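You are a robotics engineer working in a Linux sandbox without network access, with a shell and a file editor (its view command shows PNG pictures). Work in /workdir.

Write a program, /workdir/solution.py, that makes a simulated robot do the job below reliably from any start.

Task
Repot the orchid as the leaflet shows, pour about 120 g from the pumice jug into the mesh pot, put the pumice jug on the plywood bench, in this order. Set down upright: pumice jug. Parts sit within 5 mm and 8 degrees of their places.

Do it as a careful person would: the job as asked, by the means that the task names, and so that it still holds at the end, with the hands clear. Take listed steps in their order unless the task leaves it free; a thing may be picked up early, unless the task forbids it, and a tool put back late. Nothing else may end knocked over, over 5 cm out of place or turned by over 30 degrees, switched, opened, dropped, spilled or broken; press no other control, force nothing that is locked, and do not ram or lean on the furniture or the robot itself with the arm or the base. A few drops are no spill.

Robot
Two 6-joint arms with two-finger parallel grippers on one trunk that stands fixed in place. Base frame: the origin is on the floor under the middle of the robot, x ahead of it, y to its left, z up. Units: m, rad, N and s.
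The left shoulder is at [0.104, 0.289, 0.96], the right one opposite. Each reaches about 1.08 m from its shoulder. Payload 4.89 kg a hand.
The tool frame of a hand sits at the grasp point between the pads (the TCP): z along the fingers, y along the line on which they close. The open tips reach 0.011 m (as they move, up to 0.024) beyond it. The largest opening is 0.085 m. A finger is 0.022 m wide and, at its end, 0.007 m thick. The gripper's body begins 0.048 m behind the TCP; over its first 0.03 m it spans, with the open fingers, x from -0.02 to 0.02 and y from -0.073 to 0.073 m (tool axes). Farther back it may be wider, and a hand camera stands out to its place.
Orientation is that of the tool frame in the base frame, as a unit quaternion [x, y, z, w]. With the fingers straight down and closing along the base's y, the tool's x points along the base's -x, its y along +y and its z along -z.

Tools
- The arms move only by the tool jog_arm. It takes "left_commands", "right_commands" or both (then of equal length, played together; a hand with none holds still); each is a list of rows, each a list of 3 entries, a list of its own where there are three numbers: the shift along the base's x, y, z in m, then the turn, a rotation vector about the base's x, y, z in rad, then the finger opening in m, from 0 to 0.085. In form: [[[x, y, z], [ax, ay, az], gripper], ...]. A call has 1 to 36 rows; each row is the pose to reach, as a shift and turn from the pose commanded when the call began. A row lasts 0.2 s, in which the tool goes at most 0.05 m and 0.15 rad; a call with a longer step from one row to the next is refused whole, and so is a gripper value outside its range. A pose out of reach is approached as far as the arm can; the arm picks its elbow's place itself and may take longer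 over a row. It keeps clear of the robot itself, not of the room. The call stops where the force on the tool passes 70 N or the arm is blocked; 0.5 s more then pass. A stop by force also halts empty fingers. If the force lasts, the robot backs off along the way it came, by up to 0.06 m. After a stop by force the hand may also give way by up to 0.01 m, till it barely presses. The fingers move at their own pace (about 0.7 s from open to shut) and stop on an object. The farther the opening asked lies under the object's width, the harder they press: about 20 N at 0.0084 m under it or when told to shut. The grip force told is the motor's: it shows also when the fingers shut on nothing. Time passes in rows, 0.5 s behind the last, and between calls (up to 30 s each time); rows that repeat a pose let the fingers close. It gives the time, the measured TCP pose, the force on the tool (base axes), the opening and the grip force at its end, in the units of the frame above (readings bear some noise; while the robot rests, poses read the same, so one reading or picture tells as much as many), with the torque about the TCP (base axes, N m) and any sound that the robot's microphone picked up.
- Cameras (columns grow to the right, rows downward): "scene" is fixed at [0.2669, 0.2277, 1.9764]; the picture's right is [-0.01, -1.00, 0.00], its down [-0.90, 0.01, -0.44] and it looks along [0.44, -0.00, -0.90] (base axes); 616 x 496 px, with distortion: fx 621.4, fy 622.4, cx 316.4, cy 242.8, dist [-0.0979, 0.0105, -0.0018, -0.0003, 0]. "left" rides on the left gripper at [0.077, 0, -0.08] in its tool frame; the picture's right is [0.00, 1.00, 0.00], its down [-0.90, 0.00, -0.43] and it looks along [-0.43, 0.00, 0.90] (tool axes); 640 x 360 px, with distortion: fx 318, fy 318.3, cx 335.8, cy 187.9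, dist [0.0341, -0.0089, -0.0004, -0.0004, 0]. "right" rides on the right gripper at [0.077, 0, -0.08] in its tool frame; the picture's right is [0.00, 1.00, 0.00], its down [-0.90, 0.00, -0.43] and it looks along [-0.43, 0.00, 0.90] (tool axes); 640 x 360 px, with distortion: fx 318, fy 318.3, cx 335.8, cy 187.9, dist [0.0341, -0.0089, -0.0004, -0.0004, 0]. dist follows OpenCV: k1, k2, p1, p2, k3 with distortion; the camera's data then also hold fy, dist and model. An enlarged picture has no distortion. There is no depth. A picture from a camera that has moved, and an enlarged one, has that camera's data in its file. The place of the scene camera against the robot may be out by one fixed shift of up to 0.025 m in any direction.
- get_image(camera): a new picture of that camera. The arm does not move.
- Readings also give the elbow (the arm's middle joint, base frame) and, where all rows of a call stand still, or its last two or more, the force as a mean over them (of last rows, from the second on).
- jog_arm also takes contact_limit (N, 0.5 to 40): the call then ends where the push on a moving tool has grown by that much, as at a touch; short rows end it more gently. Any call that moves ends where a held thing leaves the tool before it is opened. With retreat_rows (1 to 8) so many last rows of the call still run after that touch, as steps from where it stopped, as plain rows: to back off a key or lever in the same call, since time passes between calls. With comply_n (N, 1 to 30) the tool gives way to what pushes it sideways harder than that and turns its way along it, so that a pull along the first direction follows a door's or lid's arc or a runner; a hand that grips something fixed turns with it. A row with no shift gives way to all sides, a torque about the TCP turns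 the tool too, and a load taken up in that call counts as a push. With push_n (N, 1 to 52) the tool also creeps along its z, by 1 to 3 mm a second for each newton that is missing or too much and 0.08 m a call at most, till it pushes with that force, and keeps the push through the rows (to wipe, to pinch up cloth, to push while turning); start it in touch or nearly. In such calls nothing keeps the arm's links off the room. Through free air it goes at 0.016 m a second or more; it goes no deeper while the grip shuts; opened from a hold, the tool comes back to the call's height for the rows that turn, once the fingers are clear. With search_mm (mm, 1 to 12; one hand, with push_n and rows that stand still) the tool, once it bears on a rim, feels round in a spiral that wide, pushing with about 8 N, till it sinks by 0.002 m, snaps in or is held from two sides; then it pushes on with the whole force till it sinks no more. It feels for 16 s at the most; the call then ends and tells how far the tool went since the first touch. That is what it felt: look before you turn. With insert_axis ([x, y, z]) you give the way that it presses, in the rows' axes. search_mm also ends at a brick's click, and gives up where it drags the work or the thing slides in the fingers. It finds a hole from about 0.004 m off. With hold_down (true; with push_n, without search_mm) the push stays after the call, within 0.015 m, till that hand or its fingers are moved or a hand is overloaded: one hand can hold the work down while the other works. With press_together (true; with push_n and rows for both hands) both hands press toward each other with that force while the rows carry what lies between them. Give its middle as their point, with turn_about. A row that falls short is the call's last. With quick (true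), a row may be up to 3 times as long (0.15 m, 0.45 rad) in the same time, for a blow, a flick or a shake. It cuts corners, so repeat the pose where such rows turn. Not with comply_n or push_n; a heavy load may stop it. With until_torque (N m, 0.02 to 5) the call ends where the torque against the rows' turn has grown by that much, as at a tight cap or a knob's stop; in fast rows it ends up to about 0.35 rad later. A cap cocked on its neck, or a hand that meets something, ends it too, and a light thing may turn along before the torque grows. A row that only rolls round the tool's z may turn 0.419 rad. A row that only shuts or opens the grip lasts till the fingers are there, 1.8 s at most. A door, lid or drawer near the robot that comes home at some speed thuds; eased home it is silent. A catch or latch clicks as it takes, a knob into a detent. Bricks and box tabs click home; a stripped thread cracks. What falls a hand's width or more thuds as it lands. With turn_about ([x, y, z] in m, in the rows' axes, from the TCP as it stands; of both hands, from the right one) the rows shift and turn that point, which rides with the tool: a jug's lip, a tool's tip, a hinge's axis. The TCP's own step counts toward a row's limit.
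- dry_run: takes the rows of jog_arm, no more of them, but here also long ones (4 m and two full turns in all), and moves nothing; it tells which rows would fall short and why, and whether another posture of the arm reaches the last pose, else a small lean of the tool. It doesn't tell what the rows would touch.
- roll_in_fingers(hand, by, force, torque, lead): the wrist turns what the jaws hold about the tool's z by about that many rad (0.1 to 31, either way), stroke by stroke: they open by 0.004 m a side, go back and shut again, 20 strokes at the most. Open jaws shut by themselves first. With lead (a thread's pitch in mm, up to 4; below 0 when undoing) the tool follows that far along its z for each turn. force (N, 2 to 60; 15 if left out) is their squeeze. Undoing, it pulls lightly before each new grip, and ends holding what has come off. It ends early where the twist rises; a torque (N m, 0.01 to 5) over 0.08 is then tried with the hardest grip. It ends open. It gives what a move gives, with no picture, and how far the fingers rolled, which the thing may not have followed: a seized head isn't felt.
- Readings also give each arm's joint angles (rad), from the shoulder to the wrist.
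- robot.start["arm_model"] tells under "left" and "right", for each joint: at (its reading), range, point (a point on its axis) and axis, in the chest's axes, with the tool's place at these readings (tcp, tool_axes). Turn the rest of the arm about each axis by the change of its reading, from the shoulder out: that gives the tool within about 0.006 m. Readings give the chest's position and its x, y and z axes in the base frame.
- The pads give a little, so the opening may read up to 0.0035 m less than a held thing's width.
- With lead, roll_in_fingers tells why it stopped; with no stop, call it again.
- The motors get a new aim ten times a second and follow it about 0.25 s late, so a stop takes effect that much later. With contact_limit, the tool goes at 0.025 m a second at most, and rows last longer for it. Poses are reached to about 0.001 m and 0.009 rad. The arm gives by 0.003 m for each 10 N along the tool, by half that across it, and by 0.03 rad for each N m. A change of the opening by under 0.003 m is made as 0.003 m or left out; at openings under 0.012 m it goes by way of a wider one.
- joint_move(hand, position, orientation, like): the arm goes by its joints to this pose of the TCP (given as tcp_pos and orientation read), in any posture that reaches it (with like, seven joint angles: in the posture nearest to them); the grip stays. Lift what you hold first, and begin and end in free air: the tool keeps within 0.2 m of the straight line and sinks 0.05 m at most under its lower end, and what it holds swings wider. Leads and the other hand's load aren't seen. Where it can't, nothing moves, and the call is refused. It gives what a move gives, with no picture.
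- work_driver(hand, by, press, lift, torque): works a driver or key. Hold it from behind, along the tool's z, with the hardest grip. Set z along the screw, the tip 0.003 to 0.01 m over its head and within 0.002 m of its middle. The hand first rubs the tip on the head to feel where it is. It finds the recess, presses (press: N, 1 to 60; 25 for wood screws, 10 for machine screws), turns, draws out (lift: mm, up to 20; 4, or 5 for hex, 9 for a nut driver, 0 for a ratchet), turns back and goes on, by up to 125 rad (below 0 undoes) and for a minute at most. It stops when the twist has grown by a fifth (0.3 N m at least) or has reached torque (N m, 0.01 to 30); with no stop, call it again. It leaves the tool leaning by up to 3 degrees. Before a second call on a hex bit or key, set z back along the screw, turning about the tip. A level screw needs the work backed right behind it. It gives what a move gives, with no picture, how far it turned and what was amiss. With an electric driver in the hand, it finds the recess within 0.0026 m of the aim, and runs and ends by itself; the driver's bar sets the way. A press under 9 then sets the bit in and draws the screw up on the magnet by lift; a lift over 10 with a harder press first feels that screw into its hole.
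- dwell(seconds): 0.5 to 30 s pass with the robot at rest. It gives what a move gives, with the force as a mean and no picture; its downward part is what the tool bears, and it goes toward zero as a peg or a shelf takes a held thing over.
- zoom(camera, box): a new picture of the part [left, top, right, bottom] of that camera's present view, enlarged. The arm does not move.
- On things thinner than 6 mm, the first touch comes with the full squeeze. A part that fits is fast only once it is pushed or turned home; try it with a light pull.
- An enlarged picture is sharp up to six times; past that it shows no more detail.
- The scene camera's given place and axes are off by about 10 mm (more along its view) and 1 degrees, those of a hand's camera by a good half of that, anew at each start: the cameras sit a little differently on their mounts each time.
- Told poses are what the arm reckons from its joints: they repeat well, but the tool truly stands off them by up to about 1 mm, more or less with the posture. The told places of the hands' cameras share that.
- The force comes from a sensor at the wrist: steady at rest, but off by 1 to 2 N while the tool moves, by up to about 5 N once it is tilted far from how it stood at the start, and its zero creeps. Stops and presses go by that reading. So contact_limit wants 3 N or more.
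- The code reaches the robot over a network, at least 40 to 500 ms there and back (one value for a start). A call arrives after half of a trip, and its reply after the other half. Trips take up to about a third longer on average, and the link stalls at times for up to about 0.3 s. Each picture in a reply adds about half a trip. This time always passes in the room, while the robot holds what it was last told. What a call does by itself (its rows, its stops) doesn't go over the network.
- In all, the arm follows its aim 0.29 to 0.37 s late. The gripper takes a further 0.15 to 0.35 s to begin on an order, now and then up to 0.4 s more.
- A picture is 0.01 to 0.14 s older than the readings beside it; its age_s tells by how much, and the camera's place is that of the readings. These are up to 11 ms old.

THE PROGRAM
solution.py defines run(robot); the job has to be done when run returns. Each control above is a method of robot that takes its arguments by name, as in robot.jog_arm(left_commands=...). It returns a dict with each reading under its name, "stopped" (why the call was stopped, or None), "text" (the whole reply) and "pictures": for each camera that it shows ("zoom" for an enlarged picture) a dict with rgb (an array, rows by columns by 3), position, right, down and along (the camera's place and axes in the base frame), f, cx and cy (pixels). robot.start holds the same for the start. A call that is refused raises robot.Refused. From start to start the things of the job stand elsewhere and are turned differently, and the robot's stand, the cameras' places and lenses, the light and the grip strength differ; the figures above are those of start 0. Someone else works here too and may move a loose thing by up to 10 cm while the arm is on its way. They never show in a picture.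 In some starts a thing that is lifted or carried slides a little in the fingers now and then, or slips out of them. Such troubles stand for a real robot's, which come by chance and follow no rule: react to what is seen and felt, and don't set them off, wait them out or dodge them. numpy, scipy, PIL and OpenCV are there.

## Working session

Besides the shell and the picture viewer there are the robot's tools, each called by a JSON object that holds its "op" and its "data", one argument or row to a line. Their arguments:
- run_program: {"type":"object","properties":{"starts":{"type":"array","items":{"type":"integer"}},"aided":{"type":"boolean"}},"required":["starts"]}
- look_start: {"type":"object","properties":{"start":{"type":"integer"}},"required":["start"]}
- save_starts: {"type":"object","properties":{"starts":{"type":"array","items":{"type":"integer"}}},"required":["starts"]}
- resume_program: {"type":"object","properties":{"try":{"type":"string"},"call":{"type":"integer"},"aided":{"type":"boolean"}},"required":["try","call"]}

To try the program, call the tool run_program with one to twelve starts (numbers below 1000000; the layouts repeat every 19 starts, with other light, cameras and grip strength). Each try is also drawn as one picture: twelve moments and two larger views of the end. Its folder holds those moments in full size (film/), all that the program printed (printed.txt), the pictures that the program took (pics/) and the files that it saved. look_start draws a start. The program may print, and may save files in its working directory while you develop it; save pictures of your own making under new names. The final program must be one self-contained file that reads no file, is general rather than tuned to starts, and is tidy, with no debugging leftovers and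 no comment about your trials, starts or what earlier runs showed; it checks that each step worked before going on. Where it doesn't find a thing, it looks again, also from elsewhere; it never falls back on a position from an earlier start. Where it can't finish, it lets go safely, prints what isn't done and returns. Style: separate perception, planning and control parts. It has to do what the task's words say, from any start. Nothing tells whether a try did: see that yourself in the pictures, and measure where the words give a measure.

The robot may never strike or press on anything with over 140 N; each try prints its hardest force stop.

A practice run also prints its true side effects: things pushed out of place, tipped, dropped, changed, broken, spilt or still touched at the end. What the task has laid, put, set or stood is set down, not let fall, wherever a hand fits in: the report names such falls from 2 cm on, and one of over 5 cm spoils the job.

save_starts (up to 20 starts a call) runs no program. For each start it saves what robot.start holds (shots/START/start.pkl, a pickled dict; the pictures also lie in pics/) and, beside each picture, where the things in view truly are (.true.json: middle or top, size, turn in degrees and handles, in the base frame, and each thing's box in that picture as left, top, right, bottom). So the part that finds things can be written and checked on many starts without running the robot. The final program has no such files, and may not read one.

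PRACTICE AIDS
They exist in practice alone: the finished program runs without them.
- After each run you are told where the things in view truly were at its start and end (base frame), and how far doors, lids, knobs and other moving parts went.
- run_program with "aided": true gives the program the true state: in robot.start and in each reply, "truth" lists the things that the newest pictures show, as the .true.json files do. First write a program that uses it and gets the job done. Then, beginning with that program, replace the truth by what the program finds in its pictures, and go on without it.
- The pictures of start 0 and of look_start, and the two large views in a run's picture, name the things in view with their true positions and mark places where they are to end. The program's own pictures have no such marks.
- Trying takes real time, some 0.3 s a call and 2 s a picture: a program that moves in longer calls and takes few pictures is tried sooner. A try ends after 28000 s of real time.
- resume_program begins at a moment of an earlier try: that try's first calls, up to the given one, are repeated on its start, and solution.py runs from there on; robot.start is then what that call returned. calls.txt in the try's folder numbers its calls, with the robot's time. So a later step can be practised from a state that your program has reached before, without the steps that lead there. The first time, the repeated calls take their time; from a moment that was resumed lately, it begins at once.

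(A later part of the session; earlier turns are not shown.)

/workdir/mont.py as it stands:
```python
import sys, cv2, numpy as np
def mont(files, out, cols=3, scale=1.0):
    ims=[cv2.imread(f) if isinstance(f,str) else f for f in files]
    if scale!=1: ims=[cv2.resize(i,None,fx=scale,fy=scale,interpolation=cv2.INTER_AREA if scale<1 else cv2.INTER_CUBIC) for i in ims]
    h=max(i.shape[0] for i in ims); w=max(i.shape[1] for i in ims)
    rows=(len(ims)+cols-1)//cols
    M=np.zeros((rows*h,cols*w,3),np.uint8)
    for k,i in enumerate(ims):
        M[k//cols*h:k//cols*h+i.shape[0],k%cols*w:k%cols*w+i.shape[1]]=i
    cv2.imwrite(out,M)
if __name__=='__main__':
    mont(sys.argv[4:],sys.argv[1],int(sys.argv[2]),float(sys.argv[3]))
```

View /tmp/a.png

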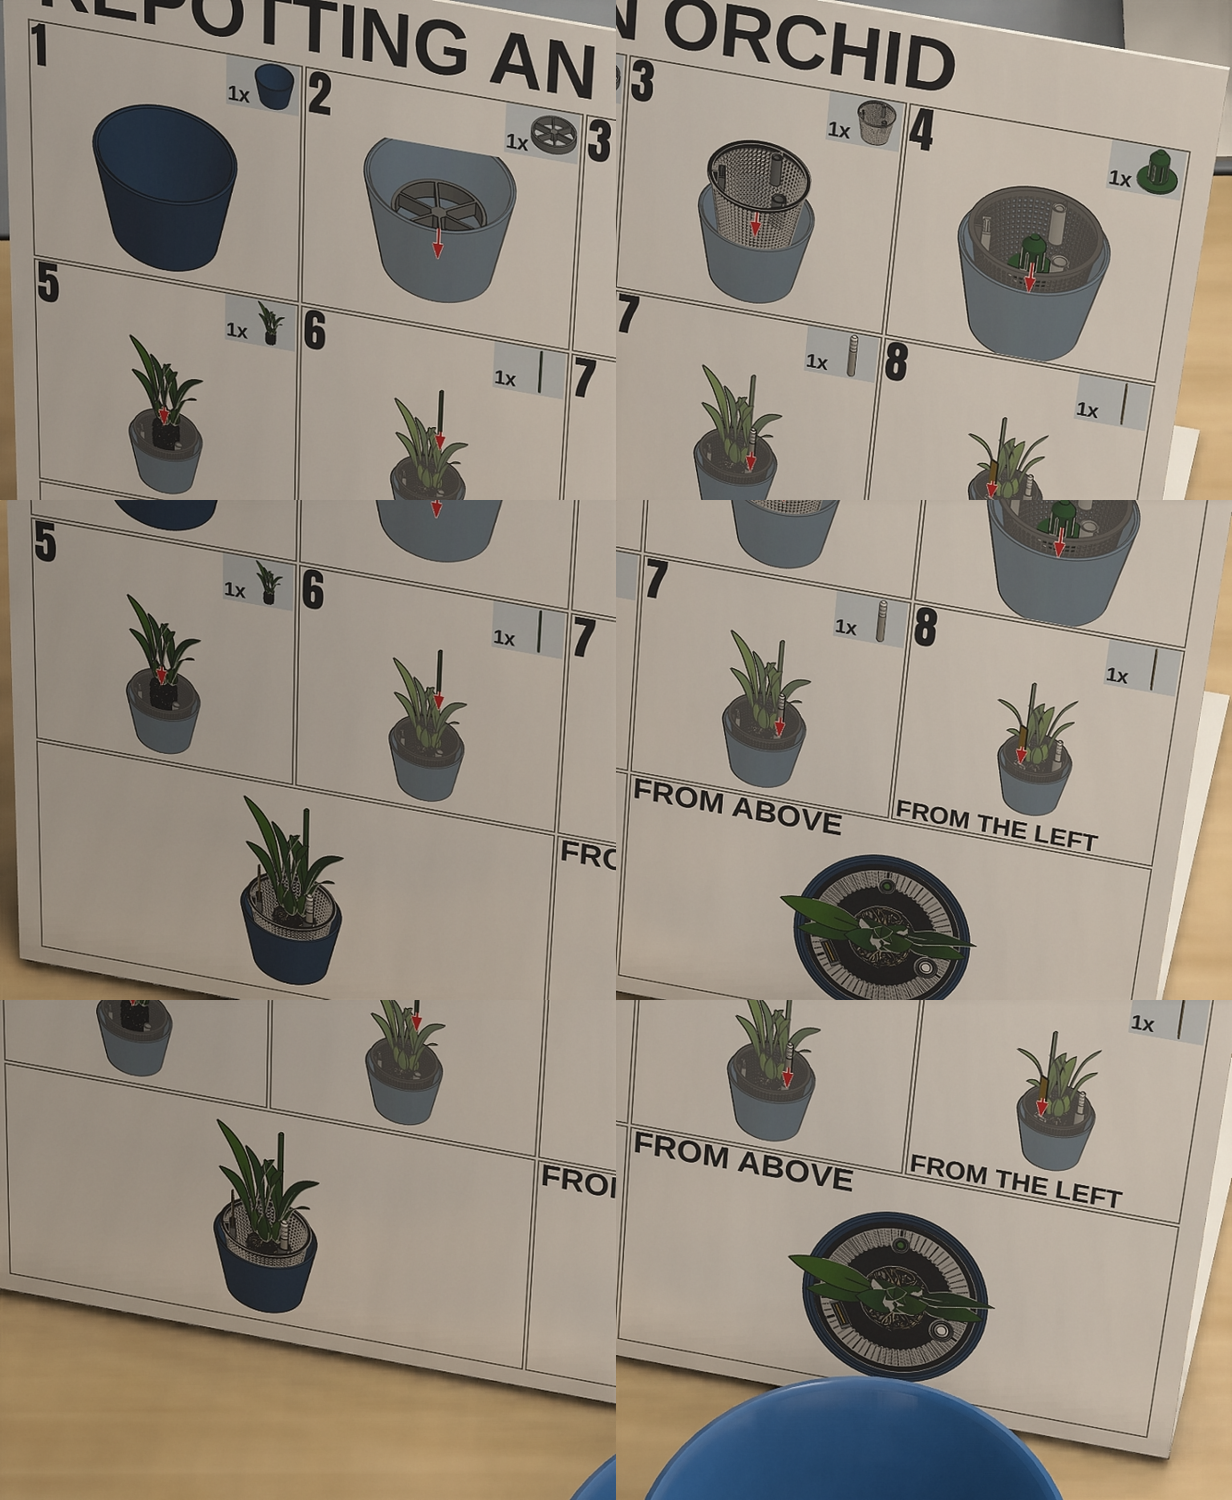

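View /tmp/b.png

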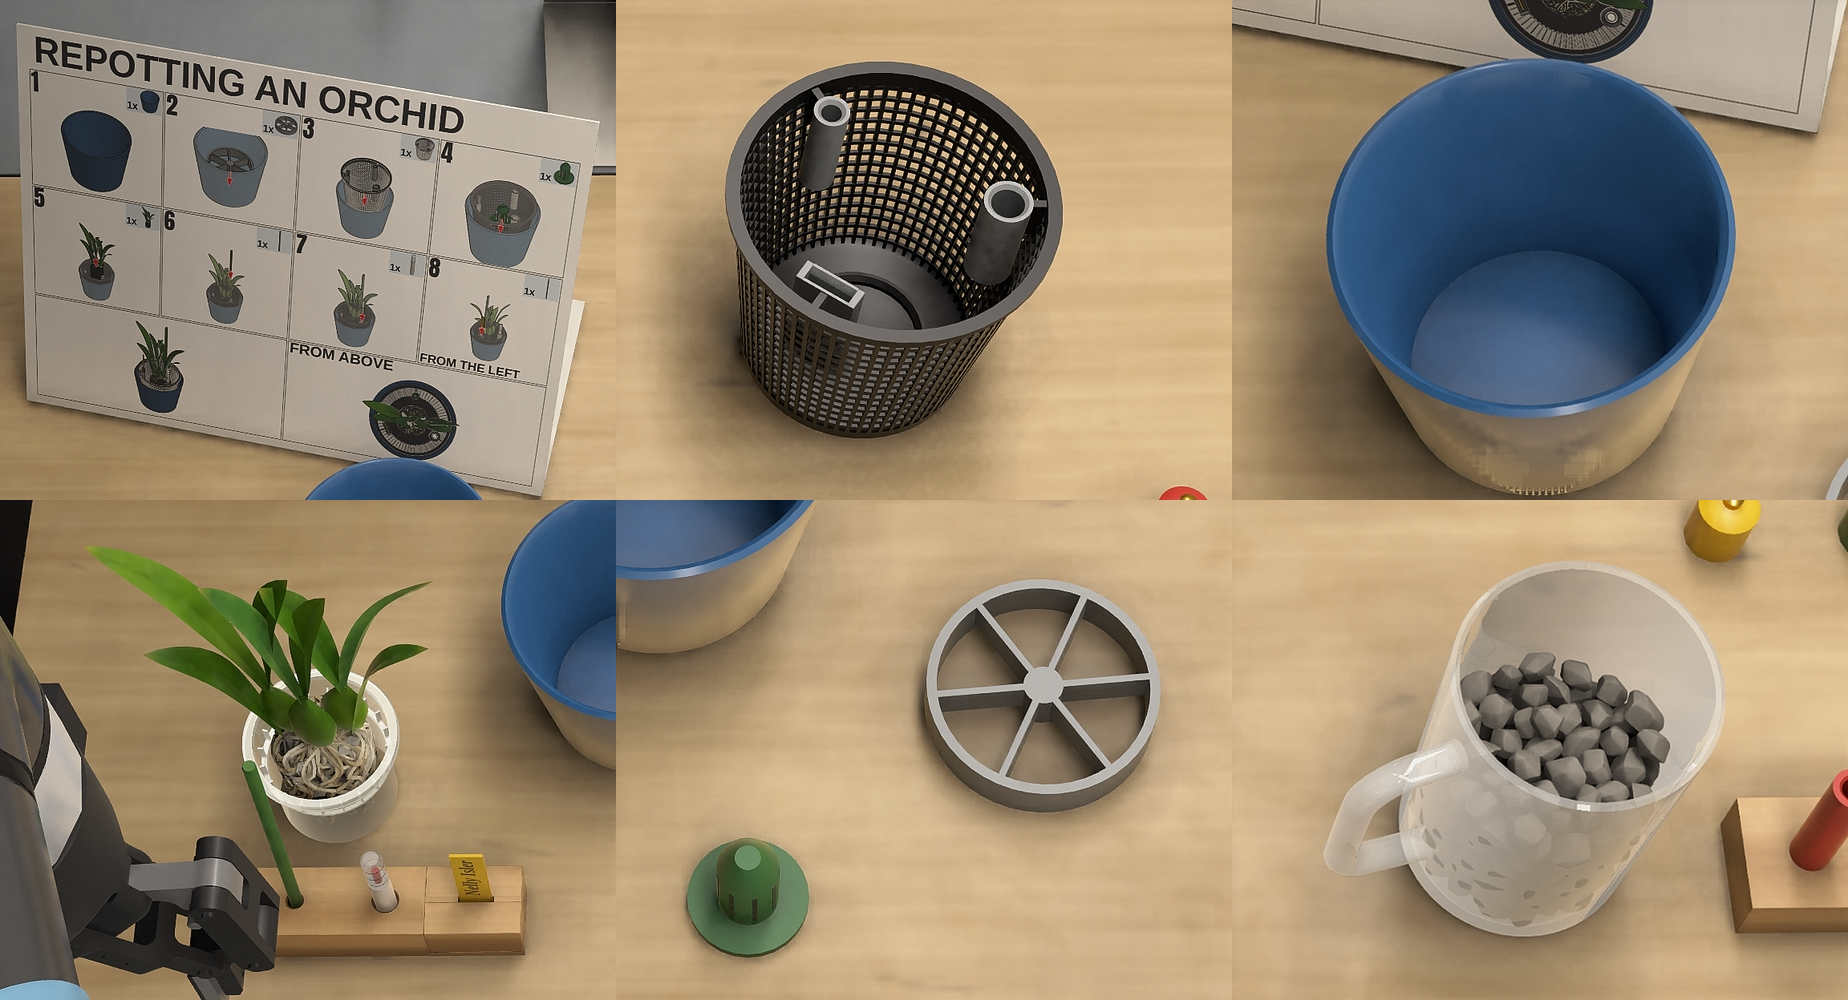

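```bash
cd /workdir; python3 mont.py /tmp/a.png 3 1 shots/{1,2,3,4,5,6,7,8,9}/pics/000_scene.png; python3 mont.py /tmp/b.png 3 1 shots/{10,11,12,13,14,15,16,17,18}/pics/000_scene.png
python3 - <<'EOF'
import pickle, json
for s in range(19):
    st=pickle.load(open(f'shots/{s}/start.pkl','rb'))
    th={}
    for c in ['scene','left','right']:
        for t in json.load(open(f'shots/{s}/pics/000_{c}.true.json'))['things']: th.setdefault(t['name'],t)
    print('==',s, st['left_tcp_pos'], st['right_tcp_pos'], st['chest position'], st['pictures']['scene']['position'], st['pictures']['scene']['along'], st['pictures']['scene']['f'], st['pictures']['left']['f'], st['pictures']['left']['rgb'].shape,st['pictures']['scene']['rgb'].shape)
    for n,t in th.items(): print('  ',n[:12], t.get('centre',t.get('top')), t['size'], t['yaw'], t.get('tilt'), t.get('handles',''))
EOF
```

```text
== 0 [0.5445, 0.4403, 1.2058] [0.4707, -0.0601, 1.1655] [0.0, 0.0, 0.9598] [0.2669 0.2277 1.9764] [ 0.4383 -0.0047 -0.8988] 621.4 318.0 (360, 640, 3) (496, 616, 3)
   pot riser [0.803, 0.106, 0.75] [0.094, 0.094, 0.02] -85.0 0 
   mesh pot [1.034, -0.022, 0.793] [0.126, 0.123, 0.105] -64.0 0 
   air cone [0.72, 0.225, 0.764] [0.048, 0.048, 0.048] -78.0 0 
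   potbound orc [0.818, 0.441, 0.869] [0.168, 0.056, 0.25] -89.0 0 
   green cane [0.738, 0.448, 0.846] [0.007, 0.007, 0.2] -90.0 2 
   water level  [0.735, 0.401, 0.791] [0.012, 0.012, 0.091] -90.0 0 
   yellow name  [0.736, 0.351, 0.791] [0.018, 0.002, 0.09] -90.0 1 
   pumice jug [0.76, -0.043, 0.803] [0.123, 0.084, 0.125] 111.0 0 [[0.741, 0.008, 0.811]]
   plywood benc [0.96, -0.079, 0.74] [1.428, 0.69] -90.0 None 
== 1 [0.5896, 0.4208, 1.1619] [0.4719, -0.0466, 1.1524] [0.0001, 0.0, 0.9601] [ 0.0245 -0.0079  1.4824] [ 0.7158 -0.0515 -0.6964] 296.6 318.0 (360, 640, 3) (496, 616, 3)
   pot riser [0.619, 0.126, 0.75] [0.094, 0.094, 0.02] -97.0 0 
   mesh pot [0.782, 0.061, 0.793] [0.126, 0.123, 0.105] 93.0 0 
   air cone [0.621, 0.257, 0.764] [0.048, 0.048, 0.048] -49.0 0 
   potbound orc [0.742, 0.499, 0.869] [0.168, 0.056, 0.25] -90.0 0 
   green cane [0.638, 0.448, 0.846] [0.007, 0.007, 0.2] -90.0 2 
   water level  [0.635, 0.401, 0.791] [0.012, 0.012, 0.091] -90.0 0 
   yellow name  [0.636, 0.351, 0.791] [0.018, 0.002, 0.09] -90.0 1 
   pumice jug [0.62, -0.018, 0.803] [0.123, 0.084, 0.125] -82.0 0 [[0.627, -0.072, 0.811]]
   plywood benc [0.86, -0.079, 0.74] [1.428, 0.69] -90.0 None 
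   green riser [0.65, -0.206, 0.807] [0.014, 0.014, 0.114] -90.0 0 
   red riser [0.65, -0.154, 0.784] [0.014, 0.014, 0.069] -90.0 0 
   outgrown cle [0.742, 0.494, 0.776] [0.077, 0.075, 0.072] -90.0 0 
   blue riser [0.65, -0.258, 0.799] [0.014, 0.014, 0.099] -90.0 0 
   glazed cover [0.78, 0.261, 0.798] [0.149, 0.149, 0.116] -90.0 0 
== 2 [0.6084, 0.2789, 1.1396] [0.5212, -0.2057, 1.2065] [0.0, -0.0001, 0.9601] [ 0.3845 -0.1238  1.9408] [ 0.2752  0.1705 -0.9461] 583.9 318.0 (360, 640, 3) (496, 616, 3)
   pot riser [0.613, 0.027, 0.75] [0.094, 0.094, 0.02] -88.0 0 
   mesh pot [0.849, -0.107, 0.793] [0.126, 0.123, 0.105] -166.0 0 
   air cone [0.916, 0.288, 0.764] [0.048, 0.048, 0.048] 63.0 0 
   potbound orc [0.735, 0.388, 0.869] [0.168, 0.056, 0.25] -103.0 0 
   green cane [0.638, 0.348, 0.846] [0.007, 0.007, 0.2] -90.0 2 
   water level  [0.635, 0.301, 0.791] [0.012, 0.012, 0.091] -90.0 0 
   yellow name  [0.636, 0.251, 0.791] [0.018, 0.002, 0.09] -90.0 1 
   pumice jug [0.636, -0.101, 0.803] [0.123, 0.084, 0.125] 180.0 0 [[0.582, -0.101, 0.811]]
   plywood benc [0.86, -0.179, 0.74] [1.428, 0.69] -90.0 None 
   outgrown cle [0.734, 0.384, 0.776] [0.077, 0.075, 0.072] -103.0 0 
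   glazed cover [0.78, 0.161, 0.798] [0.149, 0.149, 0.116] -90.0 0 
   green riser [0.65, -0.306, 0.807] [0.014, 0.014, 0.114] -90.0 0 
   red riser [0.65, -0.254, 0.784] [0.014, 0.014, 0.069] -90.0 0 
== 3 [0.4834, 0.354, 1.1812] [0.5357, -0.1635, 1.1718] [-0.0001, 0.0001, 0.96] [-0.0839 -0.7381  1.4099] [ 0.5913  0.6799 -0.4338] 621.4 318.0 (360, 640, 3) (496, 616, 3)
   pot riser [0.538, 0.013, 0.75] [0.094, 0.094, 0.02] 180.0 0 
   mesh pot [0.756, -0.029, 0.793] [0.126, 0.123, 0.105] 69.0 0 
   air cone [0.592, 0.475, 0.764] [0.048, 0.048, 0.048] -160.0 0 
   potbound orc [0.728, 0.379, 0.869] [0.168, 0.056, 0.25] -61.0 0 
   green cane [0.588, 0.349, 0.846] [0.007, 0.007, 0.2] -90.0 2 
   water level  [0.585, 0.301, 0.791] [0.012, 0.012, 0.091] -90.0 0 
   yellow name  [0.586, 0.251, 0.791] [0.018, 0.002, 0.09] -90.0 1 
   pumice jug [0.578, -0.152, 0.803] [0.123, 0.084, 0.125] 20.0 0 [[0.629, -0.134, 0.811]]
   plywood benc [0.81, -0.179, 0.74] [1.428, 0.69] -90.0 None 
   green riser [0.6, -0.306, 0.807] [0.014, 0.014, 0.114] -90.0 0 
   red riser [0.6, -0.254, 0.784] [0.014, 0.014, 0.069] -90.0 0 
   blue riser [0.6, -0.358, 0.799] [0.014, 0.014, 0.099] -90.0 0 
== 4 [0.4594, 0.321, 1.1688] [0.4677, -0.0807, 1.1417] [-0.0001, -0.0, 0.96] [ 0.0215 -0.0081  1.4781] [ 0.6883 -0.0518 -0.7236] 360.8 318.0 (360, 640, 3) (496, 616, 3)
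   pot riser [0.561, 0.068, 0.75] [0.094, 0.094, 0.02] 163.0 0 
   mesh pot [0.761, 0.061, 0.793] [0.126, 0.123, 0.105] -107.0 0 
   air cone [0.599, 0.194, 0.764] [0.048, 0.048, 0.048] -157.0 0 
   potbound orc [0.767, 0.494, 0.869] [0.168, 0.056, 0.25] -96.0 0 
   green cane [0.588, 0.449, 0.846] [0.007, 0.007, 0.2] -90.0 2 
   water level  [0.585, 0.401, 0.791] [0.012, 0.012, 0.091] -90.0 0 
   yellow name  [0.586, 0.351, 0.791] [0.018, 0.002, 0.09] -90.0 1 
   pumice jug [0.575, -0.068, 0.803] [0.123, 0.084, 0.125] 173.0 0 [[0.521, -0.062, 0.811]]
   plywood benc [0.81, -0.079, 0.74] [1.428, 0.69] -90.0 None 
   green riser [0.6, -0.206, 0.807] [0.014, 0.014, 0.114] -90.0 0 
   red riser [0.6, -0.154, 0.784] [0.014, 0.014, 0.069] -90.0 0 
   blue riser [0.6, -0.258, 0.799] [0.014, 0.014, 0.099] -90.0 0 
   yellow riser [0.6, -0.31, 0.792] [0.014, 0.014, 0.084] -90.0 0 
== 5 [0.5085, 0.2363, 1.1795] [0.534, -0.1696, 1.1476] [0.0001, 0.0, 0.96] [0.0219 0.0228 1.4816] [ 0.6977  0.1471 -0.7012] 337.8 318.0 (360, 640, 3) (496, 616, 3)
   pot riser [0.55, -0.034, 0.75] [0.094, 0.094, 0.02] 100.0 0 
   mesh pot [0.784, -0.007, 0.793] [0.126, 0.123, 0.105] -177.0 0 
   air cone [0.647, 0.148, 0.764] [0.048, 0.048, 0.048] -56.0 0 
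   potbound orc [0.736, 0.34, 0.869] [0.168, 0.056, 0.25] -72.0 0 
   green cane [0.638, 0.349, 0.846] [0.007, 0.007, 0.2] -90.0 2 
   water level  [0.635, 0.301, 0.791] [0.012, 0.012, 0.091] -90.0 0 
   yellow name  [0.636, 0.251, 0.791] [0.018, 0.002, 0.09] -90.0 1 
   pumice jug [0.735, -0.147, 0.803] [0.123, 0.084, 0.125] 6.0 0 [[0.789, -0.14, 0.811]]
   plywood benc [0.86, -0.179, 0.74] [1.428, 0.69] -90.0 None 
   green riser [0.65, -0.306, 0.807] [0.014, 0.014, 0.114] -90.0 0 
   red riser [0.65, -0.254, 0.784] [0.014, 0.014, 0.069] -90.0 0 
   blue riser [0.65, -0.358, 0.799] [0.014, 0.014, 0.099] -90.0 0 
   yellow riser [0.65, -0.41, 0.792] [0.014, 0.014, 0.084] -90.0 0 
== 6 [0.5129, 0.3993, 1.1377] [0.4528, -0.1422, 1.2102] [-0.0002, 0.0002, 0.9601] [ 0.4909 -0.1285  1.9618] [ 0.2474  0.2362 -0.9397] 565.6 318.0 (360, 640, 3) (496, 616, 3)
   pot riser [0.664, 0.198, 0.75] [0.094, 0.094, 0.02] 101.0 0 
   mesh pot [0.931, -0.049, 0.793] [0.126, 0.123, 0.105] -73.0 0 
   air cone [0.701, 0.414, 0.764] [0.048, 0.048, 0.048] -64.0 0 
   potbound orc [0.902, 0.394, 0.869] [0.168, 0.056, 0.25] -125.0 0 
   green cane [0.738, 0.349, 0.846] [0.007, 0.007, 0.2] -90.0 2 
   water level  [0.735, 0.301, 0.791] [0.012, 0.012, 0.091] -90.0 0 
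   yellow name  [0.736, 0.251, 0.791] [0.018, 0.002, 0.09] -90.0 1 
   pumice jug [0.769, -0.057, 0.803] [0.123, 0.084, 0.125] -123.0 0 [[0.739, -0.102, 0.811]]
   plywood benc [0.96, -0.179, 0.74] [1.428, 0.69] -90.0 None 
== 7 [0.5608, 0.2555, 1.1458] [0.4533, -0.1388, 1.2004] [-0.0001, 0.0001, 0.9602] [-0.0826 -0.2227  1.5856] [ 0.6322  0.3275 -0.7021] 621.4 318.0 (360, 640, 3) (496, 616, 3)
   pot riser [0.528, 0.074, 0.75] [0.094, 0.094, 0.02] -95.0 0 
   mesh pot [0.685, -0.109, 0.793] [0.126, 0.123, 0.105] -75.0 0 
   air cone [0.626, 0.027, 0.764] [0.048, 0.048, 0.048] -89.0 0 
   potbound orc [0.733, 0.372, 0.869] [0.168, 0.056, 0.25] -122.0 0 
   green cane [0.538, 0.349, 0.846] [0.007, 0.007, 0.2] -90.0 2 
   water level  [0.535, 0.301, 0.791] [0.012, 0.012, 0.091] -90.0 0 
   yellow name  [0.536, 0.251, 0.791] [0.018, 0.002, 0.09] -90.0 1 
   pumice jug [0.454, -0.132, 0.803] [0.123, 0.084, 0.125] -119.0 0 [[0.428, -0.179, 0.811]]
   plywood benc [0.76, -0.179, 0.74] [1.428, 0.69] -90.0 None 
   glazed cover [0.68, 0.161, 0.798] [0.149, 0.149, 0.116] -90.0 0 
   outgrown cle [0.731, 0.368, 0.776] [0.077, 0.075, 0.072] -122.0 0 
   green riser [0.55, -0.306, 0.807] [0.014, 0.014, 0.114] -90.0 0 
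   red riser [0.55, -0.254, 0.784] [0.014, 0.014, 0.069] -90.0 0 
== 8 [0.6146, 0.4599, 1.1169] [0.4705, -0.0609, 1.1347] [-0.0001, -0.0, 0.96] [0.2243 0.4058 2.0607] [ 0.3048 -0.2507 -0.9188] 621.4 318.0 (360, 640, 3) (496, 616, 3)
   pot riser [0.501, 0.01, 0.75] [0.094, 0.094, 0.02] -35.0 0 
   mesh pot [0.708, -0.065, 0.793] [0.126, 0.123, 0.105] 175.0 0 
   air cone [0.483, 0.226, 0.764] [0.048, 0.048, 0.048] -15.0 0 
   potbound orc [0.763, 0.454, 0.869] [0.168, 0.056, 0.25] -80.0 0 
   green cane [0.538, 0.399, 0.846] [0.007, 0.007, 0.2] -90.0 2 
   water level  [0.535, 0.351, 0.791] [0.012, 0.012, 0.091] -90.0 0 
   yellow name  [0.536, 0.301, 0.791] [0.018, 0.002, 0.09] -90.0 1 
   pumice jug [0.694, 0.069, 0.803] [0.123, 0.084, 0.125] -1.0 0 [[0.748, 0.068, 0.811]]
   outgrown cle [0.764, 0.45, 0.776] [0.077, 0.075, 0.072] -80.0 0 
   red riser [0.55, -0.204, 0.784] [0.014, 0.014, 0.069] -90.0 0 
   green riser [0.55, -0.256, 0.807] [0.014, 0.014, 0.114] -90.0 0 
   glazed cover [0.68, 0.211, 0.798] [0.149, 0.149, 0.116] -90.0 0 
   blue riser [0.55, -0.308, 0.799] [0.014, 0.014, 0.099] -90.0 0 
== 9 [0.6127, 0.4324, 1.1636] [0.5343, -0.1693, 1.1538] [-0.0001, -0.0, 0.9599] [ 0.2416 -0.0706  1.9713] [ 0.2851  0.0862 -0.9546] 570.7 318.0 (360, 640, 3) (496, 616, 3)
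   pot riser [0.504, 0.096, 0.75] [0.094, 0.094, 0.02] -126.0 0 
   mesh pot [0.7, -0.133, 0.793] [0.126, 0.123, 0.105] 71.0 0 
   air cone [0.461, 0.234, 0.764] [0.048, 0.048, 0.048] 88.0 0 
   potbound orc [0.724, 0.372, 0.869] [0.168, 0.056, 0.25] -97.0 0 
   green cane [0.538, 0.349, 0.846] [0.007, 0.007, 0.2] -90.0 2 
   water level  [0.535, 0.301, 0.791] [0.012, 0.012, 0.091] -90.0 0 
   yellow name  [0.536, 0.251, 0.791] [0.018, 0.002, 0.09] -90.0 1 
   pumice jug [0.511, -0.156, 0.803] [0.123, 0.084, 0.125] 167.0 0 [[0.458, -0.143, 0.811]]
   green riser [0.55, -0.306, 0.807] [0.014, 0.014, 0.114] -90.0 0 
   red riser [0.55, -0.254, 0.784] [0.014, 0.014, 0.069] -90.0 0 
   blue riser [0.55, -0.358, 0.799] [0.014, 0.014, 0.099] -90.0 0 
   outgrown cle [0.724, 0.368, 0.776] [0.077, 0.075, 0.072] -97.0 0 
   yellow mist  [0.68, -0.244, 0.755] [0.022, 0.022, 0.031] -90.0 0 
   yellow riser [0.55, -0.41, 0.792] [0.014, 0.014, 0.084] -90.0 0 
   green mist n [0.68, -0.299, 0.755] [0.022, 0.022, 0.031] -90.0 0 
== 10 [0.4394, 0.3478, 1.2037] [0.4615, -0.1097, 1.2198] [-0.0001, 0.0, 0.9601] [ 0.4559 -0.5589  1.28  ] [ 0.2729  0.8348 -0.4782] 481.2 318.0 (360, 640, 3) (496, 616, 3)
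   pot riser [0.616, 0.078, 0.75] [0.094, 0.094, 0.02] -89.0 0 
   mesh pot [0.823, 0.034, 0.793] [0.126, 0.123, 0.105] 90.0 0 
   air cone [0.548, 0.402, 0.764] [0.048, 0.048, 0.048] -74.0 0 
   potbound orc [0.716, 0.42, 0.869] [0.168, 0.056, 0.25] -73.0 0 
   green cane [0.638, 0.398, 0.846] [0.007, 0.007, 0.2] -90.0 2 
   water level  [0.635, 0.351, 0.791] [0.012, 0.012, 0.091] -90.0 0 
   yellow name  [0.636, 0.301, 0.791] [0.018, 0.002, 0.09] -90.0 1 
   pumice jug [0.627, -0.059, 0.803] [0.123, 0.084, 0.125] 73.0 0 [[0.644, -0.007, 0.811]]
   plywood benc [0.86, -0.129, 0.74] [1.428, 0.69] -90.0 None 
== 11 [0.5032, 0.2475, 1.218] [0.456, -0.1332, 1.1845] [0.0001, -0.0002, 0.9602] [ 0.2093 -0.5095  1.2717] [ 0.579   0.7085 -0.4035] 527.0 318.0 (360, 640, 3) (496, 616, 3)
   pot riser [0.649, -0.005, 0.75] [0.094, 0.094, 0.02] 52.0 0 
   mesh pot [0.802, 0.0, 0.793] [0.126, 0.123, 0.105] -4.0 0 
   air cone [0.617, 0.156, 0.764] [0.048, 0.048, 0.048] 55.0 0 
   potbound orc [0.736, 0.392, 0.869] [0.168, 0.056, 0.25] -122.0 0 
   green cane [0.638, 0.349, 0.846] [0.007, 0.007, 0.2] -90.0 2 
   water level  [0.635, 0.301, 0.791] [0.012, 0.012, 0.091] -90.0 0 
   yellow name  [0.636, 0.251, 0.791] [0.018, 0.002, 0.09] -90.0 1 
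   pumice jug [0.618, -0.142, 0.803] [0.123, 0.084, 0.125] 177.0 0 [[0.564, -0.14, 0.811]]
   plywood benc [0.86, -0.179, 0.74] [1.428, 0.69] -90.0 None 
== 12 [0.4845, 0.2818, 1.1367] [0.5351, -0.1671, 1.1763] [0.0001, 0.0, 0.96] [ 0.5459 -0.4493  1.6055] [ 0.3627  0.5224 -0.7717] 574.7 318.0 (360, 640, 3) (496, 616, 3)
   pot riser [0.701, 0.029, 0.75] [0.094, 0.094, 0.02] -34.0 0 
   mesh pot [0.856, -0.013, 0.793] [0.126, 0.123, 0.105] -172.0 0 
   air cone [0.791, 0.28, 0.764] [0.048, 0.048, 0.048] 96.0 0 
   potbound orc [0.964, 0.358, 0.869] [0.168, 0.056, 0.25] -88.0 0 
   green cane [0.738, 0.349, 0.846] [0.007, 0.007, 0.2] -90.0 2 
   water level  [0.735, 0.301, 0.791] [0.012, 0.012, 0.091] -90.0 0 
   yellow name  [0.736, 0.251, 0.791] [0.018, 0.002, 0.09] -90.0 1 
   pumice jug [0.722, -0.144, 0.803] [0.123, 0.084, 0.125] -85.0 0 [[0.727, -0.198, 0.811]]
   plywood benc [0.96, -0.179, 0.74] [1.428, 0.69] -90.0 None 
   green riser [0.75, -0.306, 0.807] [0.014, 0.014, 0.114] -90.0 0 
== 13 [0.4906, 0.2716, 1.2037] [0.4473, -0.1587, 1.216] [0.0001, -0.0, 0.9598] [ 0.4759 -0.4345  1.6839] [ 0.3121  0.4804 -0.8197] 578.0 318.0 (360, 640, 3) (496, 616, 3)
   pot riser [0.585, 0.079, 0.75] [0.094, 0.094, 0.02] -85.0 0 
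   mesh pot [0.805, -0.102, 0.793] [0.126, 0.123, 0.105] 19.0 0 
   air cone [0.659, 0.185, 0.764] [0.048, 0.048, 0.048] -51.0 0 
   potbound orc [0.836, 0.354, 0.869] [0.168, 0.056, 0.25] -75.0 0 
   green cane [0.638, 0.349, 0.846] [0.007, 0.007, 0.2] -90.0 2 
   water level  [0.635, 0.301, 0.791] [0.012, 0.012, 0.091] -90.0 0 
   yellow name  [0.636, 0.251, 0.791] [0.018, 0.002, 0.09] -90.0 1 
   pumice jug [0.617, -0.147, 0.803] [0.123, 0.084, 0.125] -13.0 0 [[0.67, -0.159, 0.811]]
   plywood benc [0.86, -0.179, 0.74] [1.428, 0.69] -90.0 None 
== 14 [0.5796, 0.4092, 1.1348] [0.5311, -0.1806, 1.1463] [-0.0001, -0.0, 0.96] [ 0.5412 -0.5835  1.3049] [ 0.2429  0.8353 -0.4932] 524.8 318.0 (360, 640, 3) (496, 616, 3)
   pot riser [0.668, 0.067, 0.75] [0.094, 0.094, 0.02] -65.0 0 
   mesh pot [0.88, 0.016, 0.793] [0.126, 0.123, 0.105] -90.0 0 
   air cone [0.666, 0.181, 0.764] [0.048, 0.048, 0.048] 46.0 0 
   potbound orc [0.846, 0.405, 0.869] [0.168, 0.056, 0.25] -87.0 0 
   green cane [0.688, 0.399, 0.846] [0.007, 0.007, 0.2] -90.0 2 
   water level  [0.685, 0.351, 0.791] [0.012, 0.012, 0.091] -90.0 0 
   yellow name  [0.686, 0.301, 0.791] [0.018, 0.002, 0.09] -90.0 1 
   pumice jug [0.688, -0.08, 0.803] [0.123, 0.084, 0.125] 88.0 0 [[0.69, -0.026, 0.811]]
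   plywood benc [0.91, -0.129, 0.74] [1.428, 0.69] -90.0 None 
   green riser [0.7, -0.256, 0.807] [0.014, 0.014, 0.114] -90.0 0 
   red riser [0.7, -0.204, 0.784] [0.014, 0.014, 0.069] -90.0 0 
   blue riser [0.7, -0.308, 0.799] [0.014, 0.014, 0.099] -90.0 0 
   yellow riser [0.7, -0.36, 0.792] [0.014, 0.014, 0.084] -90.0 0 
== 15 [0.4913, 0.4409, 1.1232] [0.4651, -0.0876, 1.2063] [-0.0001, -0.0001, 0.96] [ 0.2229 -0.2563  2.1635] [ 0.3897  0.3346 -0.858 ] 621.4 318.0 (360, 640, 3) (496, 616, 3)
   pot riser [0.677, 0.228, 0.75] [0.094, 0.094, 0.02] -95.0 0 
   mesh pot [0.846, 0.064, 0.793] [0.126, 0.123, 0.105] 105.0 0 
   air cone [0.741, 0.429, 0.764] [0.048, 0.048, 0.048] 47.0 0 
   potbound orc [0.834, 0.5, 0.869] [0.168, 0.056, 0.25] -99.0 0 
   green cane [0.688, 0.448, 0.846] [0.007, 0.007, 0.2] -90.0 2 
   water level  [0.685, 0.401, 0.791] [0.012, 0.012, 0.091] -90.0 0 
   yellow name  [0.686, 0.351, 0.791] [0.018, 0.002, 0.09] -90.0 1 
   pumice jug [0.676, -0.045, 0.803] [0.123, 0.084, 0.125] -150.0 0 [[0.629, -0.073, 0.811]]
   plywood benc [0.91, -0.079, 0.74] [1.428, 0.69] -90.0 None 
== 16 [0.5109, 0.2309, 1.1598] [0.5183, -0.2109, 1.1795] [-0.0, -0.0002, 0.96] [-0.0088 -0.2169  1.599 ] [ 0.6369  0.3173 -0.7026] 621.4 318.0 (360, 640, 3) (496, 616, 3)
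   pot riser [0.596, 0.01, 0.75] [0.094, 0.094, 0.02] -8.0 0 
   mesh pot [0.764, -0.059, 0.793] [0.126, 0.123, 0.105] 92.0 0 
   air cone [0.559, 0.143, 0.764] [0.048, 0.048, 0.048] 42.0 0 
   potbound orc [0.73, 0.391, 0.869] [0.168, 0.056, 0.25] -119.0 0 
   green cane [0.588, 0.348, 0.846] [0.007, 0.007, 0.2] -90.0 2 
   water level  [0.585, 0.301, 0.791] [0.012, 0.012, 0.091] -90.0 0 
   yellow name  [0.586, 0.251, 0.791] [0.018, 0.002, 0.09] -90.0 1 
   pumice jug [0.57, -0.152, 0.803] [0.123, 0.084, 0.125] -130.0 0 [[0.535, -0.194, 0.811]]
   plywood benc [0.81, -0.179, 0.74] [1.428, 0.69] -90.0 None 
   green riser [0.6, -0.306, 0.807] [0.014, 0.014, 0.114] -90.0 0 
   red riser [0.6, -0.254, 0.784] [0.014, 0.014, 0.069] -90.0 0 
   blue riser [0.6, -0.358, 0.799] [0.014, 0.014, 0.099] -90.0 0 
   glazed cover [0.73, 0.161, 0.798] [0.149, 0.149, 0.116] -90.0 0 
   yellow riser [0.6, -0.41, 0.792] [0.014, 0.014, 0.084] -90.0 0 
== 17 [0.5194, 0.2104, 1.1442] [0.4589, -0.1208, 1.1754] [-0.0, -0.0002, 0.9599] [ 0.4108 -0.6157  1.1827] [ 0.2797  0.8798 -0.3844] 463.7 318.0 (360, 640, 3) (496, 616, 3)
   pot riser [0.572, 0.082, 0.75] [0.094, 0.094, 0.02] -126.0 0 
   mesh pot [0.885, -0.053, 0.793] [0.126, 0.123, 0.105] 168.0 0 
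   air cone [0.747, -0.11, 0.764] [0.048, 0.048, 0.048] 18.0 0 
   potbound orc [0.703, 0.374, 0.869] [0.168, 0.056, 0.25] -112.0 0 
   green cane [0.588, 0.349, 0.846] [0.007, 0.007, 0.2] -90.0 2 
   water level  [0.585, 0.301, 0.791] [0.012, 0.012, 0.091] -90.0 0 
   yellow name  [0.586, 0.251, 0.791] [0.018, 0.002, 0.09] -90.0 1 
   pumice jug [0.565, -0.144, 0.803] [0.123, 0.084, 0.125] 31.0 0 [[0.611, -0.115, 0.811]]
   plywood benc [0.81, -0.179, 0.74] [1.428, 0.69] -90.0 None 
   glazed cover [0.73, 0.161, 0.798] [0.149, 0.149, 0.116] -90.0 0 
   green riser [0.6, -0.306, 0.807] [0.014, 0.014, 0.114] -90.0 0 
   red riser [0.6, -0.254, 0.784] [0.014, 0.014, 0.069] -90.0 0 
   outgrown cle [0.701, 0.37, 0.776] [0.077, 0.075, 0.072] -112.0 0 
== 18 [0.496, 0.2611, 1.1496] [0.467, -0.0826, 1.1975] [0.0001, -0.0001, 0.9601] [ 0.467  -0.1957  1.8295] [ 0.2841  0.3128 -0.9063] 519.0 318.0 (360, 640, 3) (496, 616, 3)
   pot riser [0.719, 0.075, 0.75] [0.094, 0.094, 0.02] -176.0 0 
   mesh pot [0.958, -0.054, 0.793] [0.126, 0.123, 0.105] -156.0 0 
   air cone [0.659, 0.375, 0.764] [0.048, 0.048, 0.048] -28.0 0 
   potbound orc [0.83, 0.377, 0.869] [0.168, 0.056, 0.25] -71.0 0 
   green cane [0.738, 0.348, 0.846] [0.007, 0.007, 0.2] -90.0 2 
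   water level  [0.735, 0.301, 0.791] [0.012, 0.012, 0.091] -90.0 0 
   yellow name  [0.736, 0.251, 0.791] [0.018, 0.002, 0.09] -90.0 1 
   pumice jug [0.779, -0.057, 0.803] [0.123, 0.084, 0.125] 88.0 0 [[0.781, -0.002, 0.811]]
   plywood benc [0.96, -0.179, 0.74] [1.428, 0.69] -90.0 None 
```

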